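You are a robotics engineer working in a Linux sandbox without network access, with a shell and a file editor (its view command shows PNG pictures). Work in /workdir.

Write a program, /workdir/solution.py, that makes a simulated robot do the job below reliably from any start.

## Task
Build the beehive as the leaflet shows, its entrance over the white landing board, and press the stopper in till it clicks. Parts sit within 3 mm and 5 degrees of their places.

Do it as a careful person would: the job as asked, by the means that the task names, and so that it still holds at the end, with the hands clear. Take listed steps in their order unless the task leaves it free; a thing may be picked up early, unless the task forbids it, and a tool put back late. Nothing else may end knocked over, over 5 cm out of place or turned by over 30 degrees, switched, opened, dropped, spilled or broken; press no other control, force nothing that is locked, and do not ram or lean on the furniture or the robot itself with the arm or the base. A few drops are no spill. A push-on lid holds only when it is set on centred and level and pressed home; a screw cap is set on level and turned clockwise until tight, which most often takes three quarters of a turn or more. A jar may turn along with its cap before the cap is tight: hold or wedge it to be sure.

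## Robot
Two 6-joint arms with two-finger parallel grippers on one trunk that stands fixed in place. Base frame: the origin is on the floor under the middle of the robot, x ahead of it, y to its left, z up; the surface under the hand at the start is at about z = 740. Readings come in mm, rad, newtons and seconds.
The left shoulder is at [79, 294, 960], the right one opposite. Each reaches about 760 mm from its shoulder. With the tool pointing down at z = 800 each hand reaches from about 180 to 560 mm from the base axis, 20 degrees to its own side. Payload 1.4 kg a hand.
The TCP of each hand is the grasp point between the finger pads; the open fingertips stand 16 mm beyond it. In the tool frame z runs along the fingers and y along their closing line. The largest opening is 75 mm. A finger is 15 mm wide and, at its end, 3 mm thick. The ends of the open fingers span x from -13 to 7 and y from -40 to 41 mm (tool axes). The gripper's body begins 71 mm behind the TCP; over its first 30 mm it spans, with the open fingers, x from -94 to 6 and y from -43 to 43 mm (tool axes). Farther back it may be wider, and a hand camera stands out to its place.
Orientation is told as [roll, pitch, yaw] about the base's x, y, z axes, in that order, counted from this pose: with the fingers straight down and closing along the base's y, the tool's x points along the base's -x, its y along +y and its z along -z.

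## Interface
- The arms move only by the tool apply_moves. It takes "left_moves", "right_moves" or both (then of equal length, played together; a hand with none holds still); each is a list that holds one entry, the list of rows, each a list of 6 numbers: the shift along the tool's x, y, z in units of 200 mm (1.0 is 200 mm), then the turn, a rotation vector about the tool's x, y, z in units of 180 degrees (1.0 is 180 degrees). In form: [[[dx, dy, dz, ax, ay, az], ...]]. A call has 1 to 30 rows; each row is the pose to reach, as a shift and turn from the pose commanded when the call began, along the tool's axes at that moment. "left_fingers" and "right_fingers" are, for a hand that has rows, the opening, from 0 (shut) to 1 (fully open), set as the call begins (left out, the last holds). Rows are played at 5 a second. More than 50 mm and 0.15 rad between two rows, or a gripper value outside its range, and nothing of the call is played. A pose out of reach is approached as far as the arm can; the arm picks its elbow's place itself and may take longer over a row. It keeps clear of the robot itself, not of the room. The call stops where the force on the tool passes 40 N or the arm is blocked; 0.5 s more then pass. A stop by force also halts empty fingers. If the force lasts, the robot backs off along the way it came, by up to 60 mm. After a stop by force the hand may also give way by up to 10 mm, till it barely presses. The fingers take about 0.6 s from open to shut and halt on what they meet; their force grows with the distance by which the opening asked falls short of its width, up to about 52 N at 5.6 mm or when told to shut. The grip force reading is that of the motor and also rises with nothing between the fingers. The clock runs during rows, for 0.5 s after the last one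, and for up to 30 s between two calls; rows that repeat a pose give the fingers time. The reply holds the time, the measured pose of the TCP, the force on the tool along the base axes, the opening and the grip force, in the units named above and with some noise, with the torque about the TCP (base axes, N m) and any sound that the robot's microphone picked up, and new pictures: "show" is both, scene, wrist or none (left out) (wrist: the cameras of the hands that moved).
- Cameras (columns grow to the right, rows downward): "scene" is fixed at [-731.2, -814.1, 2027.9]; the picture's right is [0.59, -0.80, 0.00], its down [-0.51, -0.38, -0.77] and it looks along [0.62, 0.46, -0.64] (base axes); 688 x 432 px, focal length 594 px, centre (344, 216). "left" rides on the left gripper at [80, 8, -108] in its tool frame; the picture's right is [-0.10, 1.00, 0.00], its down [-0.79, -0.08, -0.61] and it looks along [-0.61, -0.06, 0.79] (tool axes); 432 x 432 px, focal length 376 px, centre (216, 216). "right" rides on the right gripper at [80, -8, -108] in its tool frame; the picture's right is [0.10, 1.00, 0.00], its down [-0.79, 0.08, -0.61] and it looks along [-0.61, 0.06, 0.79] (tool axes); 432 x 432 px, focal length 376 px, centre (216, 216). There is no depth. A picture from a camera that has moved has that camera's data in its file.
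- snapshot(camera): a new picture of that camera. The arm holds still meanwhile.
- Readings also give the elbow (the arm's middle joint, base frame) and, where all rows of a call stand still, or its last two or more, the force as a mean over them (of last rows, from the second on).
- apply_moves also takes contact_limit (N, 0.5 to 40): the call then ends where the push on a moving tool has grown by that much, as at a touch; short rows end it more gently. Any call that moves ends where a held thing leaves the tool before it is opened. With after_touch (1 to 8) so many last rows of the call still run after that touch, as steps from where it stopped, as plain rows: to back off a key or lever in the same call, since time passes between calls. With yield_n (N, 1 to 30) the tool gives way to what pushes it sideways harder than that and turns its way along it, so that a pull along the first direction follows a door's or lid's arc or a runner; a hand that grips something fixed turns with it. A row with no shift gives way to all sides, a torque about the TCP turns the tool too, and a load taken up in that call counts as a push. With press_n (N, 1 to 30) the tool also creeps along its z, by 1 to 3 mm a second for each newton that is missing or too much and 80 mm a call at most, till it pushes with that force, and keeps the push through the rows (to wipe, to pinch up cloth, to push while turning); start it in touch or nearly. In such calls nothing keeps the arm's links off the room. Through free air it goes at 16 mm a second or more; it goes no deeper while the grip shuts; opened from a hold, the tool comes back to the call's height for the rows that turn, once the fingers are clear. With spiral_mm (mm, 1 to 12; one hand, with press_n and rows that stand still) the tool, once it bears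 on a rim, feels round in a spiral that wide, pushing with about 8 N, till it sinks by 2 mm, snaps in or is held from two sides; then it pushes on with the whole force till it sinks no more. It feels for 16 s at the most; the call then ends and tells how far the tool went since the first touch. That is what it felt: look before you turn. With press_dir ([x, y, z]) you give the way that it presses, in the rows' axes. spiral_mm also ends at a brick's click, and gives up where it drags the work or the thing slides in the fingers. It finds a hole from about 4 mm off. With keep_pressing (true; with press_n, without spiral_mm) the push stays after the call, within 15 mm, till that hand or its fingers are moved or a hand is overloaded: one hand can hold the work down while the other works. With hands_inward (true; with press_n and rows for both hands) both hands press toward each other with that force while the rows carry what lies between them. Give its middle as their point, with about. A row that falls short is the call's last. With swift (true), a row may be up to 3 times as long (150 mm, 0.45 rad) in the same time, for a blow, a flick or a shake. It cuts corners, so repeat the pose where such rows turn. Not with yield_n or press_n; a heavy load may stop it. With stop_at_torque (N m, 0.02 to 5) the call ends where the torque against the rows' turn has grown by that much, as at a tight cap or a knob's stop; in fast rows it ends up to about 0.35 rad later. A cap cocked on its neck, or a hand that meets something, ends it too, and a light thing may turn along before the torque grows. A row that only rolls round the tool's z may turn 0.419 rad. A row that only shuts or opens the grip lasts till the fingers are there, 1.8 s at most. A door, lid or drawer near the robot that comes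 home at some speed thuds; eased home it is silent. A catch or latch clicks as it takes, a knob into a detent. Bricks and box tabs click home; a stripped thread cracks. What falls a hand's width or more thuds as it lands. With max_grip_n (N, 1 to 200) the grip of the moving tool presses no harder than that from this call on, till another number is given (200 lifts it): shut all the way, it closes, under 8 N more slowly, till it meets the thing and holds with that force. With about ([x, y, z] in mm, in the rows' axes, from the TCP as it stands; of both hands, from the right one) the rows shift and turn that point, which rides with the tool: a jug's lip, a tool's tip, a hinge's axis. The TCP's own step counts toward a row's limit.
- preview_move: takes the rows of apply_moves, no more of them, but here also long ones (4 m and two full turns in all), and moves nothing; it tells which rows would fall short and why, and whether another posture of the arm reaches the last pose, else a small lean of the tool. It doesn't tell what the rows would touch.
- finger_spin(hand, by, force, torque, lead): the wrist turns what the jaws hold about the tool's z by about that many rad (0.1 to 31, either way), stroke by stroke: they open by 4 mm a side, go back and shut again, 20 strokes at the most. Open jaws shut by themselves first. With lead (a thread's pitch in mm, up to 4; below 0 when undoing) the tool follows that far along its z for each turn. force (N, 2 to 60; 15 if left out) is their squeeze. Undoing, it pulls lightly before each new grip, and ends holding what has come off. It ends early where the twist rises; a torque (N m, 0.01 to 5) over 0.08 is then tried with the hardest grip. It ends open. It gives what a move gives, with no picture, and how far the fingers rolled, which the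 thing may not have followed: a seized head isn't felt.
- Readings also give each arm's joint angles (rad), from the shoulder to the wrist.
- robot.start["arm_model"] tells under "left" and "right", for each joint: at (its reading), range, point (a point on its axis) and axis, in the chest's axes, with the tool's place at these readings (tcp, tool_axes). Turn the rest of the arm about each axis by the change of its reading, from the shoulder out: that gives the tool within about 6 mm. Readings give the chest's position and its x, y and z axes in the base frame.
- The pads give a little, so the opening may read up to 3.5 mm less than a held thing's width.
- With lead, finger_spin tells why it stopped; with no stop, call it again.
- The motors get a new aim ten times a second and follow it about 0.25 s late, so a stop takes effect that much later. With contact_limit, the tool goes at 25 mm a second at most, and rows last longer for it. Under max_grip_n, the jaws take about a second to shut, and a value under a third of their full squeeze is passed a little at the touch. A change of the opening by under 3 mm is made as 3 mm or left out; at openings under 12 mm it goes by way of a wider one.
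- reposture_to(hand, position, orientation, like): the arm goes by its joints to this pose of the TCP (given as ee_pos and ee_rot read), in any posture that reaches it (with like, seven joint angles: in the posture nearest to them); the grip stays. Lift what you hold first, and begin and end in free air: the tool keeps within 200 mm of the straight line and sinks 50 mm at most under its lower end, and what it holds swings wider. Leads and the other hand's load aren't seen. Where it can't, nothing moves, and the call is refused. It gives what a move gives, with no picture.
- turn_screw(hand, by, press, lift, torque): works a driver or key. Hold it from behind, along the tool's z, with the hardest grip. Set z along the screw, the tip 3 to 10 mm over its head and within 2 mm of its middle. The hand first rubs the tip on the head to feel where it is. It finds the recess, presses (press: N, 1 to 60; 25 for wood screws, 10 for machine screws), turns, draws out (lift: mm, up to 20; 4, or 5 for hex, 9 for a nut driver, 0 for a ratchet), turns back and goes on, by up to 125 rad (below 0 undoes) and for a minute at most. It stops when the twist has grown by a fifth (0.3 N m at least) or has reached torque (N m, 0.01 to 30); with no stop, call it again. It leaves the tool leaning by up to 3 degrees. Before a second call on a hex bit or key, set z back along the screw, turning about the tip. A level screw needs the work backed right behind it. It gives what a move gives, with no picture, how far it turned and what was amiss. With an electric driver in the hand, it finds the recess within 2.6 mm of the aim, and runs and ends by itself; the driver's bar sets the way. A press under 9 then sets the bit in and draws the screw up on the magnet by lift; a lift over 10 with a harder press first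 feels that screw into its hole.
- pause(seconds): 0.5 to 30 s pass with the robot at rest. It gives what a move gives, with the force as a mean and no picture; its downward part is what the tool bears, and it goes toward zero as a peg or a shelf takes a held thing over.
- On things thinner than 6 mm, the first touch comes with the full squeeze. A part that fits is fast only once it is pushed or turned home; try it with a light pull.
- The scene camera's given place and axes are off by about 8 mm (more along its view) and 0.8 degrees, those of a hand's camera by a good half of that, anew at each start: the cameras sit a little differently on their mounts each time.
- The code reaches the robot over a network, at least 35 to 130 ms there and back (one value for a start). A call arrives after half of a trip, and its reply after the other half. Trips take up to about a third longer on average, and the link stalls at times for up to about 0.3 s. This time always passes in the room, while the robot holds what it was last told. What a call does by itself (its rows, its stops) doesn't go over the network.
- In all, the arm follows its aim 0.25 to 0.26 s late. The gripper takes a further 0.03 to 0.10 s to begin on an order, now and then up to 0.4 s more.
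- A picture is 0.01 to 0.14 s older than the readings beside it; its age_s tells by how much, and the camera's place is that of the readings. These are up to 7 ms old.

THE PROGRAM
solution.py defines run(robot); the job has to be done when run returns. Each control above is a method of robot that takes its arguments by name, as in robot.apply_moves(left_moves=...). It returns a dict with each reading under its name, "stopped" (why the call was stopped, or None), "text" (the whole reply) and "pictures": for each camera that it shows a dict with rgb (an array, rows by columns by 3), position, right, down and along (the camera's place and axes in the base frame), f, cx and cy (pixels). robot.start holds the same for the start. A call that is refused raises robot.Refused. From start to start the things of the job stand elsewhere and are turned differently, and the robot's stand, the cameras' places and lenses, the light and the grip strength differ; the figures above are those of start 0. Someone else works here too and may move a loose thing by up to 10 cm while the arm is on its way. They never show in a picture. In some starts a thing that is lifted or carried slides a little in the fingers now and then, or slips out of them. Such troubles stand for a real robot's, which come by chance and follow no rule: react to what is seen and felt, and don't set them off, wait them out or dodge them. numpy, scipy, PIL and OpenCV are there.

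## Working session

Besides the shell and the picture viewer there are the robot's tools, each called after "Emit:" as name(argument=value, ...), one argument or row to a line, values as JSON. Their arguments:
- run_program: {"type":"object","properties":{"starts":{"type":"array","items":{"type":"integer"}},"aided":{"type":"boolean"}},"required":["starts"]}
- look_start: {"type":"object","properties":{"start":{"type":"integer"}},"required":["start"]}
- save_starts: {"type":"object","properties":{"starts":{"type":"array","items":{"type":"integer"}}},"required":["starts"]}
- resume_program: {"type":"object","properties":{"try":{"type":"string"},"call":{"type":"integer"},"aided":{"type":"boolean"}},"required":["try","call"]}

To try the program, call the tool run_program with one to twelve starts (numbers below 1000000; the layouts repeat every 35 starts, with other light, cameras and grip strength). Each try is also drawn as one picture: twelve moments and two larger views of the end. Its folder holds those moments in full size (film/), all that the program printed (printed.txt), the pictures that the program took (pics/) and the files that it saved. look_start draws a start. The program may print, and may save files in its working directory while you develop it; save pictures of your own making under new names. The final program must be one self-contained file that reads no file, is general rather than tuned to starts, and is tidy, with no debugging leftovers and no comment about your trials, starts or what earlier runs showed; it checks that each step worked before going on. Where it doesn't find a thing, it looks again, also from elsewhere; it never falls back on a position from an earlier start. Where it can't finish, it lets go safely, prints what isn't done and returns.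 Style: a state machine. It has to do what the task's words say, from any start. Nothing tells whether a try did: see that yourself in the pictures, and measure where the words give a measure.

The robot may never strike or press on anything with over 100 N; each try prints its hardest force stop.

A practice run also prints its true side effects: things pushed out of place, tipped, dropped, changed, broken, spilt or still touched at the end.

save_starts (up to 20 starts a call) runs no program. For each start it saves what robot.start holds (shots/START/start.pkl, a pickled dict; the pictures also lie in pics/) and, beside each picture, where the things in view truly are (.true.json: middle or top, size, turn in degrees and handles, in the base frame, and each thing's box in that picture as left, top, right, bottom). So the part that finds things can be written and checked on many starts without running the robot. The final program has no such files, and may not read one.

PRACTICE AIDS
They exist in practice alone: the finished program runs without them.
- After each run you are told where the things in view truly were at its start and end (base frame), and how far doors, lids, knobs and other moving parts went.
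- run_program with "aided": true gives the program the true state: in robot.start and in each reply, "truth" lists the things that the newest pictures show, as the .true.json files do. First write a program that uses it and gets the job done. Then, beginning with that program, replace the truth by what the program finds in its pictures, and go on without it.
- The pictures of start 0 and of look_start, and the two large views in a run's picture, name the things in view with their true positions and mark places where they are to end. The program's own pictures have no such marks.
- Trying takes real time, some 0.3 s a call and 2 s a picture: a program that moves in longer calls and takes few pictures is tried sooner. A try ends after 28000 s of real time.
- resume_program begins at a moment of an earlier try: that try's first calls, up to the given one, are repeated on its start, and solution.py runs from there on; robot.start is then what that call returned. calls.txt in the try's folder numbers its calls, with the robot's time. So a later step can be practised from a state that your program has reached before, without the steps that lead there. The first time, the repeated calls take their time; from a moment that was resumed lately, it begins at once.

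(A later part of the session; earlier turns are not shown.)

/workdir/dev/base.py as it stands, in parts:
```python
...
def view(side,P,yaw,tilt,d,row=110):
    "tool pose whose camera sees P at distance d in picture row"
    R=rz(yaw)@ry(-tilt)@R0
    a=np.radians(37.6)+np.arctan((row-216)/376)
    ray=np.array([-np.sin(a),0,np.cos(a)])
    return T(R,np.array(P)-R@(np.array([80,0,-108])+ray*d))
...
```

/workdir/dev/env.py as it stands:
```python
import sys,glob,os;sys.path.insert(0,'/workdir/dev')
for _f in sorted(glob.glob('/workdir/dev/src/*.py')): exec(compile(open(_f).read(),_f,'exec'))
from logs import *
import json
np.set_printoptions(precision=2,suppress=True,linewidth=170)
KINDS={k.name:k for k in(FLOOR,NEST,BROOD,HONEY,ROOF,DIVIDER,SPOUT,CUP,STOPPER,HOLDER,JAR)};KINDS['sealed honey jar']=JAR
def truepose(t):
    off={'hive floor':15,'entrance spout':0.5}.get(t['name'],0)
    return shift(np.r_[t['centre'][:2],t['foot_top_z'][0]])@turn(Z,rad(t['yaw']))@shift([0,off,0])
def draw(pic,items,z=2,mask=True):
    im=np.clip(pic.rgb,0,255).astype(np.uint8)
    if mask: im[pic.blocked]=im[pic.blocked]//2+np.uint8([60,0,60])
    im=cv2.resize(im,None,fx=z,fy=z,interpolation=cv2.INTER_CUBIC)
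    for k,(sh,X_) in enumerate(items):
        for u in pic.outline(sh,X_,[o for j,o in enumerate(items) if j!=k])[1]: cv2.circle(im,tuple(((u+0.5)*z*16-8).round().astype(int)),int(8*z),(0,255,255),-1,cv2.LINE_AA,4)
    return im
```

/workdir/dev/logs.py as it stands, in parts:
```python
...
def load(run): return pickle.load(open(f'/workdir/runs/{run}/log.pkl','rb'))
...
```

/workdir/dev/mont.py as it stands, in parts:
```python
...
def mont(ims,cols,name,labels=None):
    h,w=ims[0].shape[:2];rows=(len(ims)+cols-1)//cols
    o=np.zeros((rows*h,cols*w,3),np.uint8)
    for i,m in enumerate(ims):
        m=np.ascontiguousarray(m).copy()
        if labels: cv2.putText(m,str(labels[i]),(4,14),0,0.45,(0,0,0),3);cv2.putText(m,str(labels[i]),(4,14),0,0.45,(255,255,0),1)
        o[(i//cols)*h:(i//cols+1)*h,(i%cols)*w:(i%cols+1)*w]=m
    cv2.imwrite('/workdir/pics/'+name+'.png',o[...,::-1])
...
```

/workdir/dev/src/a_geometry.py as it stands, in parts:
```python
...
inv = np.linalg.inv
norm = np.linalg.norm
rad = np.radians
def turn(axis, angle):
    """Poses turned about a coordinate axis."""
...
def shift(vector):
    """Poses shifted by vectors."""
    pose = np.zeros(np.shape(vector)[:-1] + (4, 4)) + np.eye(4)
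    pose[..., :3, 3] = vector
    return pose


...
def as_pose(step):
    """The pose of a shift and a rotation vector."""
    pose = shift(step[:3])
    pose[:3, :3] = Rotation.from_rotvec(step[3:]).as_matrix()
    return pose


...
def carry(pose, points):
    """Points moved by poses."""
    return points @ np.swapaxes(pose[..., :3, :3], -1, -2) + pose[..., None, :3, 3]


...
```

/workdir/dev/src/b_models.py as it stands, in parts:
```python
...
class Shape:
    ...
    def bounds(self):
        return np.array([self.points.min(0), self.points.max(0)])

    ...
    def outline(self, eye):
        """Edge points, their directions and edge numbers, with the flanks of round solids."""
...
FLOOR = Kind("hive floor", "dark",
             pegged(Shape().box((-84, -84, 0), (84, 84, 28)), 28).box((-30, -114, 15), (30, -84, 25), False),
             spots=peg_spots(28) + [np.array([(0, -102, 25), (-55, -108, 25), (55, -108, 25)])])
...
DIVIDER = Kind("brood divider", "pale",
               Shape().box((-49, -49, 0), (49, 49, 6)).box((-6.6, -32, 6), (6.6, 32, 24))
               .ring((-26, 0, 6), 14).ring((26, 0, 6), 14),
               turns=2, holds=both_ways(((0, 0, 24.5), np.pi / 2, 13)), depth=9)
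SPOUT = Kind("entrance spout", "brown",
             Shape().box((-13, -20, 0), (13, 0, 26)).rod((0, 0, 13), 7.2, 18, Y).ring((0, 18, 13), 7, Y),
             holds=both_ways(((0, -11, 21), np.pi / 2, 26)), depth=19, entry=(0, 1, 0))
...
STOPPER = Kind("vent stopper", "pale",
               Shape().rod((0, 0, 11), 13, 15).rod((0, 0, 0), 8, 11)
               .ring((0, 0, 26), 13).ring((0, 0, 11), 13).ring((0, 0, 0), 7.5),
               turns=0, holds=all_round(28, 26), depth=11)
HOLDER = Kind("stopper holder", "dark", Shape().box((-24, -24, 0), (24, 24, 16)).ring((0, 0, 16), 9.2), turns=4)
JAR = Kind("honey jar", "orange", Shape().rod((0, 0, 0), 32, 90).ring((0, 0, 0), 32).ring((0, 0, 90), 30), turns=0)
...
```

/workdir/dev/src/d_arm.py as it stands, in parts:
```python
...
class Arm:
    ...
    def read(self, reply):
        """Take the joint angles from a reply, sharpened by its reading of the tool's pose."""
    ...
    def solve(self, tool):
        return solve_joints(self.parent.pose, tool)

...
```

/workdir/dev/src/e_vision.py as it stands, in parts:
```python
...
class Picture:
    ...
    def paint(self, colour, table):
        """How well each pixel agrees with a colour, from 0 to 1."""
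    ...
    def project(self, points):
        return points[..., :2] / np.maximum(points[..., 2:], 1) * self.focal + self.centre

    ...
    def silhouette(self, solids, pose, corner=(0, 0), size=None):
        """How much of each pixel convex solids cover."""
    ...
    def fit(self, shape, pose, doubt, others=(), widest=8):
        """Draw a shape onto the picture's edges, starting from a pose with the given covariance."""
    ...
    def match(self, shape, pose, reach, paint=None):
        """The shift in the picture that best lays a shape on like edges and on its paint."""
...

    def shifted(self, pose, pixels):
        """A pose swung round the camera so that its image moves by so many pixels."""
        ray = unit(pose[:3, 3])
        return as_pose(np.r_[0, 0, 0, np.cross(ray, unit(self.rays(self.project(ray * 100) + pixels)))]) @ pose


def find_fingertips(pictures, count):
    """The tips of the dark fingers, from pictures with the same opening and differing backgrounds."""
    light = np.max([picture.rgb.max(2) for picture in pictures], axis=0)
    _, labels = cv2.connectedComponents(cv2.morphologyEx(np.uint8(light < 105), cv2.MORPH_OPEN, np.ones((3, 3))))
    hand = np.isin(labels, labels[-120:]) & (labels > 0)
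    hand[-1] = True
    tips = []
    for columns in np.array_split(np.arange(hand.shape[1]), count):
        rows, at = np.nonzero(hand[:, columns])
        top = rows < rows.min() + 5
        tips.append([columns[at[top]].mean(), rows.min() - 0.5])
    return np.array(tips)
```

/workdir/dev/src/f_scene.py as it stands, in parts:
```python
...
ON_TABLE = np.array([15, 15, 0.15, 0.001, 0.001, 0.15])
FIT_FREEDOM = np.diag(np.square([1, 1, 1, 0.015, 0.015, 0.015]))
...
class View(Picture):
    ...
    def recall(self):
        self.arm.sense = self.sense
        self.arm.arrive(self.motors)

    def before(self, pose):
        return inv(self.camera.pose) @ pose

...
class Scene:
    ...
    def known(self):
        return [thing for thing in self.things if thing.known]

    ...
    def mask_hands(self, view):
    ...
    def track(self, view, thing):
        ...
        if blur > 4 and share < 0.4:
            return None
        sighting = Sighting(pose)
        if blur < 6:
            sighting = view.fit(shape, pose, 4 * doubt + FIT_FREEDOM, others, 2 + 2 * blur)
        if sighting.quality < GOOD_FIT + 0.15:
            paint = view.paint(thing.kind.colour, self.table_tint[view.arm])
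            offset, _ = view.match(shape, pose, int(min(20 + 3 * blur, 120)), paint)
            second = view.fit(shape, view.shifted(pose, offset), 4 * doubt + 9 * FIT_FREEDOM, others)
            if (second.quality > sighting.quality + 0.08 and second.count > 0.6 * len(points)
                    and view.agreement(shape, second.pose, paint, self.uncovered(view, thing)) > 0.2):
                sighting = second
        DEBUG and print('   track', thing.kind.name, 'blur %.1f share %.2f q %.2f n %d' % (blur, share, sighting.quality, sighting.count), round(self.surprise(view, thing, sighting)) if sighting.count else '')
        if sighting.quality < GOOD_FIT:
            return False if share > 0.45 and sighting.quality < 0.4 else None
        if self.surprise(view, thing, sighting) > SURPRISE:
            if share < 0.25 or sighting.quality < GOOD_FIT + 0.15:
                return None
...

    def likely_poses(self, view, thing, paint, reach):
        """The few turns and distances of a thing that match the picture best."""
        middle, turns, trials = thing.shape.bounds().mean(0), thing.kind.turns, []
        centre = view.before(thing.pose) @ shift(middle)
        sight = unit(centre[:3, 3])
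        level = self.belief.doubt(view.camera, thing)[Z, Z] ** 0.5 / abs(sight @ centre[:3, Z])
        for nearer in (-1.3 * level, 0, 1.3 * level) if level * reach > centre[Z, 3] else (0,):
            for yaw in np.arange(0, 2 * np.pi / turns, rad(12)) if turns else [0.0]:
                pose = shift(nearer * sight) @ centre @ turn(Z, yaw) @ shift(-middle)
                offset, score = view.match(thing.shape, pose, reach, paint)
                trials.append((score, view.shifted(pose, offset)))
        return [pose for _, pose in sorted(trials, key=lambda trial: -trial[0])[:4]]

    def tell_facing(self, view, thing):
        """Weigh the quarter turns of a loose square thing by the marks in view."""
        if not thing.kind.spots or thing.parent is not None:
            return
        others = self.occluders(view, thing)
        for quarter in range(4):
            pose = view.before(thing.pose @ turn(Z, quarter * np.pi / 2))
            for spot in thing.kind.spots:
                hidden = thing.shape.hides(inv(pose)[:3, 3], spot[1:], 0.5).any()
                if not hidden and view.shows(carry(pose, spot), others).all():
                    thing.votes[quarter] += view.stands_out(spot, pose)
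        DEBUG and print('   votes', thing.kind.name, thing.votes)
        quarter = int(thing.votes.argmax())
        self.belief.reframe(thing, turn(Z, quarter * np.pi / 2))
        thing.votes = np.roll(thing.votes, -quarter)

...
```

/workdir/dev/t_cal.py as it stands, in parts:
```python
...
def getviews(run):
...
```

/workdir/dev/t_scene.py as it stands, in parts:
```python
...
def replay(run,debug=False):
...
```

View /workdir/pics/m.png

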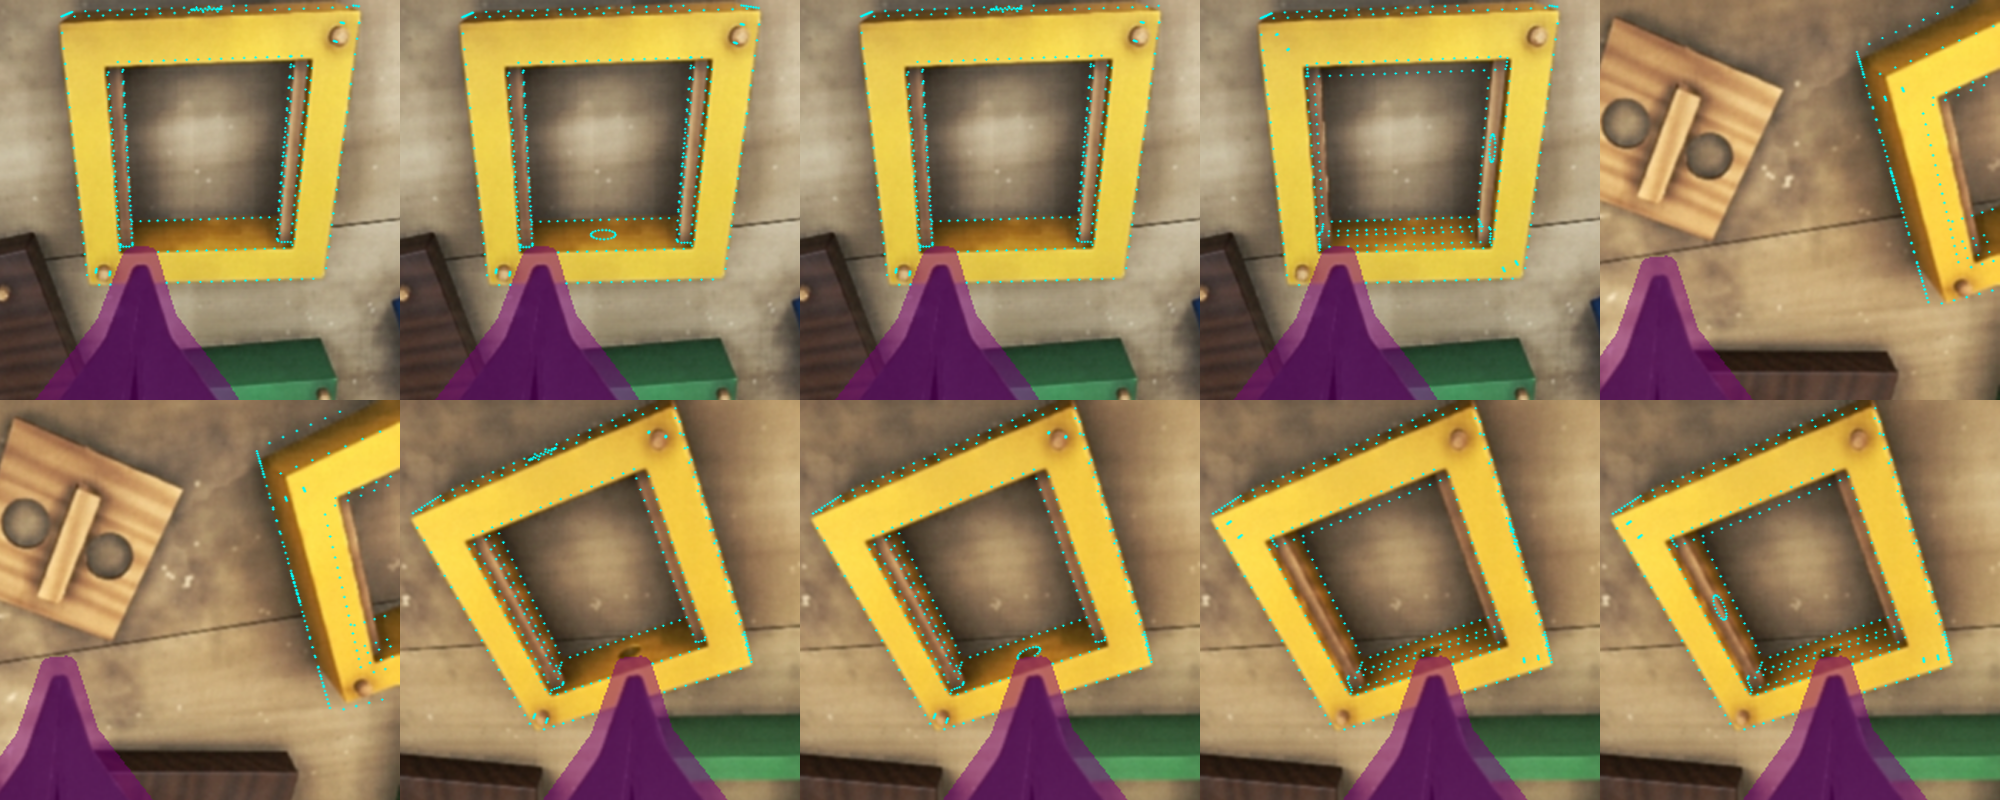

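```bash
cd /workdir; python3 - <<'EOF'
p='/workdir/dev/src/e_vision.py';s=open(p).read()
a=s.index("    def shifted(self");b=s.index("def find_fingertips")
s=s[:a]+'''    def shifted(self, pose, point, doubt, change):
        """The likeliest pose in which a point lies so many pixels aside and, if given, so much deeper."""
        def seen(step):
            place = carry(pose @ as_pose(step), point[None])[0]
            return np.r_[self.project(place), place[Z]][:len(change)]

        step = np.zeros(6)
        wanted = seen(step) + change
        for _ in range(2):
            slope = np.array([seen(step + 1e-4 * axis) - seen(step) for axis in np.eye(6)]).T / 1e-4
            step = doubt @ slope.T @ np.linalg.solve(slope @ doubt @ slope.T + 0.1 * np.eye(len(change)),
                                                     wanted - seen(step) + slope @ step)
        return pose @ as_pose(step)


'''+s[b:]
open(p,'w').write(s)
p='/workdir/dev/src/f_scene.py';s=open(p).read()
s=s.replace('''            second = view.fit(shape, view.shifted(pose, offset), 4 * doubt + 9 * FIT_FREEDOM, others)
''','''            moved = doubt + np.diag(np.square(ON_TABLE * [1, 1, 1, 1, 1, 0])) / 9 * (blur < 4)
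            second = view.fit(shape, view.shifted(pose, points.mean(0), moved, offset), 4 * doubt + 9 * FIT_FREEDOM, others)
''')
a=s.index("    def likely_poses");b=s.index("    def tell_facing")
s=s[:a]+'''    def likely_poses(self, view, thing, paint, reach):
        """The few turns and distances of a thing that match the picture best."""
        middle, turns, trials = thing.shape.bounds().mean(0), thing.kind.turns, []
        pose, doubt = view.before(thing.pose), self.belief.doubt(view.camera, thing)
        doubt[5], doubt[:, 5] = 0, 0
        step = 2 * doubt[Z, Z] ** 0.5
        for deeper in (-step, 0, step) if step * reach > pose[Z, 3] else (0,):
            placed = view.shifted(pose, middle, doubt, [0, 0, deeper])
            for yaw in np.arange(0, 2 * np.pi / turns, rad(10)) if turns else [0.0]:
                spin = shift(middle) @ turn(Z, yaw) @ shift(-middle)
                trials.append((*view.match(thing.shape, placed @ spin, reach, paint), placed, spin))
        return [view.shifted(placed, middle, doubt, offset) @ spin
                for offset, _, placed, spin in sorted(trials, key=lambda trial: -trial[1])[:4]]

'''+s[b:]
open(p,'w').write(s)
EOF
cd dev; export OMP_NUM_THREADS=1; python3 t_scene.py 011_start{1,6,12,13} > /tmp/a & python3 t_scene.py 011_start{18,19,28,33} > /tmp/b; wait; cat /tmp/a /tmp/b | sed 's/,-\?0°//g; s/seale:notruth/J/g'
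```

```text
011_start1 8s flo(-0,2) yel(-1,4)? gre(-1,3) blu(-2,4) roo(1,0,1°) leaf [714. 165. 872.] -91 | [([734.0, 161.0, 873.0], -91.0)] jar(18,-1) jar(32,88) hol(2,-1) div(-1,-0) spo(2,2,1°) cup(6,-0) cup(10,-1) sto(1,-1)
011_start6 20s flo(1,-1,1°) yel(-1,0)? gre(0,1) blu(-1,2) roo(3,-2) leafl:LOST J[ 830. -478.] J[ 843. -385.] hol(4,-4,1°) div(1,-2) spo(2,-4,1°) cup(3,-4) cup(6,-4) sto(4,-6)
011_start12 10s flo(1,-1) yel(-1,0)? gre(-0,0) blu(1,1) roo(0,-3) leaf [701. 128. 872.] -89 | [([724.0, 132.0, 873.0], -89.0)] jar(26,82) jar(12,-9) hol(2,-5) div(-0,-1) spo(0,-1,-2°) cup(5,-5) cup(1,-3) sto(-1,-2)
011_start13 10s flo(1,2) yel(0,4)? gre(-0,4) blu(0,4,-1°) roo(1,1) leaf [713.  -3. 872.] -86 | [([733.0, 0.0, 873.0], -86.0)] J[ 784. -431.] J[ 770. -522.] hol(1,-1) div(-0,-1) spo(2,-1,1°) cup(3,0) cup(4,-2) sto(2,1)
011_start18 9s flo(-1,4)? yel(-2,5)? gre(-2,6) blu(-2,6) roo(3,2) leaf [661. 117. 872.] -86 | [([683.0, 114.0, 873.0], -87.0)] jar(12,1) jar(14,-1) hol(3,-1,1°) brood:LOST spo(1,1) cup(3,-3) cup(2,-1) sto(3,2)
011_start19 17s flo(2,2) yel(3,3,-1°)? gre(4,2) blu(6,4) roo(2,-0) leaf [646.  84. 872.] -95 | [([670.0, 81.0, 873.0], -95.0)] seale:LOST seale:LOST hol(1,-3) div(-0,-1) spo(2,1,-1°) cup(4,-3) cup(0,1) sto(1,-4)
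011_start28 10s flo(-3,3) yel(-6,4)? gre(-6,6) blu(-8,5) roo(-0,3,1°) leaf [696.  47. 872.] -94 | [([725.0, 96.0, 873.0], -95.0)] jar(28,92) jar(15,-1) hol(2,1) div(-2,2,1°) spo(-1,0,-1°) cup(4,1) cup(6,3) sto(-2,5)
011_start33 8s flo(2,2) yel(2,3)? gre(1,3) blu(2,4) roo(3,1) leaf [661.  89. 872.] -84 | [([681.0, 91.0, 873.0], -84.0)] jar(9,0) seale:LOST hol(3,-1) div(1,0,1°) spo(4,-3) cup(4,-0) cup(2,-0) sto(3,-0)
```

```bash
cd /workdir/dev; cat > t_y.py <<'EOF'
from t_scene import *
ims=[]
for run,idx,col in(('6',(1,2,11),'white'),('18',(0,9,10),'pale'),('19',(7,8),'orange')):
    sc,views=replay('011_start'+run)
    print([(t.kind.name[:5],t.votes.round(1)) for t in sc.large[:4]])
    for i in idx:
        v=views[i];v.recall();ims.append((draw(v,[(t.shape,v.before(t.pose)) for t in sc.known()],z=1),cv2.cvtColor(np.uint8(255*v.paint(col,sc.table_tint[v.arm])),cv2.COLOR_GRAY2RGB)))
mont([cv2.resize(i[k],(250,250),interpolation=cv2.INTER_AREA) for k in (0,1) for i in ims],8,'m')
EOF
OMP_NUM_THREADS=1 python3 t_y.py | grep -v ^011 | sed 's/array//g;s/  */ /g'
```

```text
[('hive ', ([ 6.1, -5.7, 3.8, -7.3])), ('yello', ([ 4.1, -4.1, 3.8, -4.3])), ('green', ([ 3.4, -3.1, 3.4, -3.1])), ('blue ', ([ 1. , -2.9, 1. , -2.9]))]
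[('hive ', ([ 5.4, -3.8, 4.4, -6.1])), ('yello', ([ 1. , -3.4, 0.7, -3.5])), ('green', ([ 3.7, -4.1, 3.7, -4.1])), ('blue ', ([ 4.1, -2.5, 4.1, -2.5]))]
[('hive ', ([ 5.8, -6.9, 2. , -8. ])), ('yello', ([ 3.2, -1.3, 2.8, -1. ])), ('green', ([ 3.4, -4.6, 3.4, -4.6])), ('blue ', ([ 3.9, -2.9, 3.9, -2.9]))]
```

View /workdir/pics/m.png

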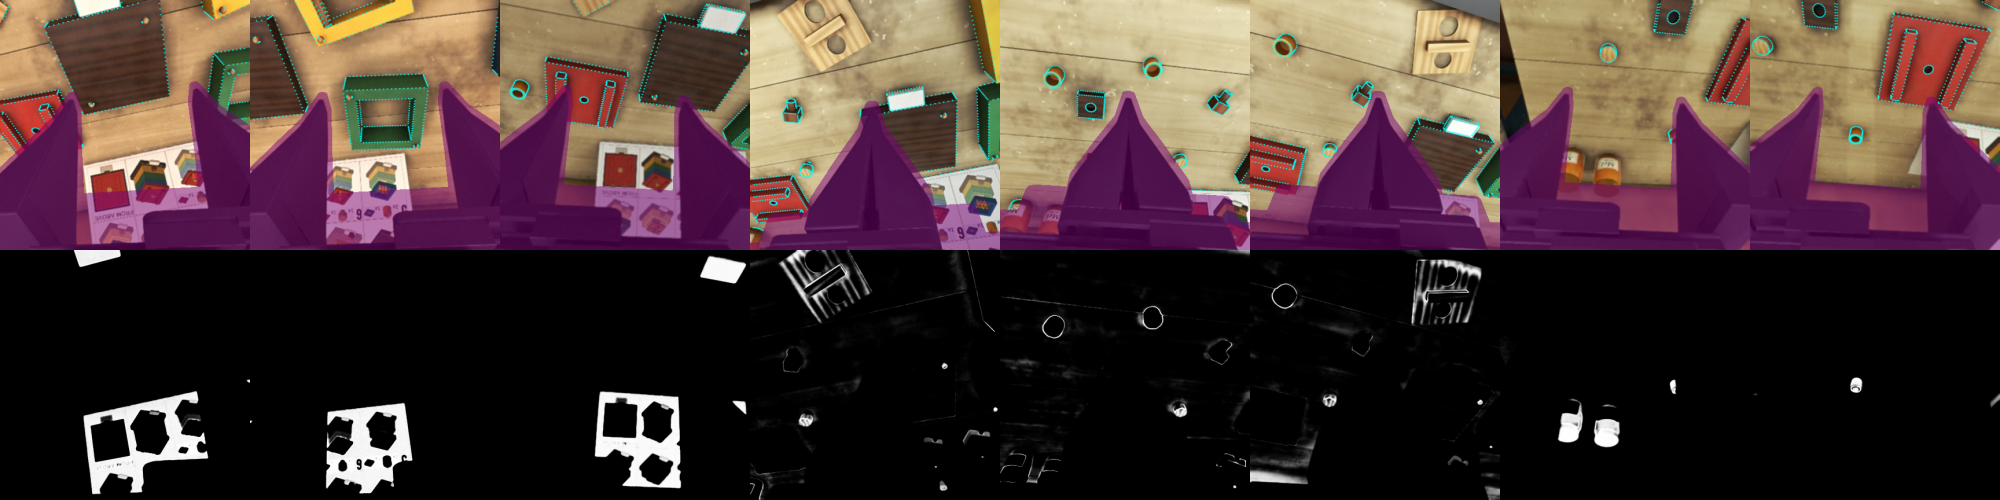

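```bash
cd /workdir/dev; cat > t_col2.py <<'EOF'
exec(open('t_cal.py').read().split("rng=np")[0])
import pickle
acc={k:[] for k in('div','sto','table','floor','holder','spout')};jar=[]
for f in sorted(glob.glob('/tmp/cam_*.pkl')):
    run=f[9:-4];sc,views,truth=getviews(run)
    for a in sc.arms: sc.table_tint[a]=np.median([v.tint[:150] for v in views if v.arm is a],axis=(0,1,2))
    for o in pickle.load(open(f,'rb')):
        if o['n']<2: continue
        v=min(views,key=lambda v:norm(v.motors-o['motors'])+(v.arm.side!=o['side']));v.recall();sc.mask_hands(v)
        tint=v.tint-sc.table_tint[v.arm];bare=np.float32((norm(tint[...,:2],axis=-1)<0.15)&~v.blocked)[...,None]
        near=cv2.blur(np.dstack([tint*bare,bare]),(121,121));loc=cv2.GaussianBlur(np.float32(tint-near[...,:3]/(near[...,3:]+.1)),(0,0),2.5)
        for key,k,t in(('div',DIVIDER,loc),('sto',STOPPER,loc),('floor',FLOOR,tint),('holder',HOLDER,tint),('spout',SPOUT,tint)):
            if k.name in truth:
                m=(cv2.erode(v.silhouette(k.shape.hulls[:1],inv(o['C'])@truepose(truth[k.name][0])),np.ones((7,7)))>0)&~v.blocked
                if m.sum()>100: acc[key].append(np.percentile(t[m],[25,50,75],axis=0))
        m=cv2.erode(np.uint8(norm(tint[...,:2],axis=-1)<0.2)&~v.blocked,np.ones((15,15)))>0;acc['table'].append(np.percentile(loc[m],[1,50,99],axis=0))
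        for t in truth.get('sealed honey jar',[]):
            P=inv(o['C'])@truepose(t)
            if len(v.outline(JAR.shape,P,[])[0])>100 and len(jar)<6:
                im=draw(v,[(JAR.shape,P)],z=3,mask=False);c=np.int32(np.clip(v.project(carry(P,np.array([[0,0,45.]]))[0]),55,377)*3);jar.append(im[c[1]-165:c[1]+165,c[0]-165:c[0]+165])
for k,a in acc.items():
    a=np.array(a);print(k,len(a),'lo',a[:,0].mean(0),'med',a[:,1].mean(0),'+-',a[:,1].std(0),'hi',a[:,2].mean(0),'min/max',a[:,1].min(0),a[:,1].max(0))
mont(jar,6,'m')
EOF
OMP_NUM_THREADS=1 python3 t_col2.py | sed 's/  */ /g'
```

```text
div 62 lo [ 0.06 0.07 -0.12] med [0.08 0.1 0.04] +- [0.03 0.03 0.08] hi [0.11 0.12 0.11] min/max [ 0. 0.04 -0.18] [0.14 0.15 0.28]
sto 48 lo [ 0.08 0.12 -0.14] med [0.1 0.13 0.06] +- [0.02 0.02 0.1 ] hi [0.13 0.15 0.13] min/max [ 0.05 0.07 -0.3 ] [0.16 0.17 0.22]
table 182 lo [-0.04 -0.08 -0.49] med [-0. 0. 0.03] +- [0. 0. 0.02] hi [0.08 0.05 0.21] min/max [-0.01 -0.02 -0.09] [0.02 0.01 0.09]
floor 100 lo [ 0.11 -0.12 -0.94] med [ 0.14 -0.09 -0.84] +- [0.03 0.05 0.22] hi [ 0.16 -0.06 -0.72] min/max [ 0.06 -0.18 -1.65] [ 0.22 0.09 -0.6 ]
holder 64 lo [ 0.16 -0.09 -1.14] med [ 0.18 -0.07 -0.88] +- [0.03 0.03 0.1 ] hi [ 0.2 -0.05 -0.77] min/max [ 0.11 -0.15 -1.1 ] [ 0.25 0.01 -0.62]
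spout 57 lo [ 0.27 0.02 -0.91] med [ 0.3 0.05 -0.59] +- [0.03 0.06 0.27] hi [ 0.33 0.1 -0.35] min/max [ 0.23 -0.08 -1.26] [ 0.39 0.18 -0.13]
```

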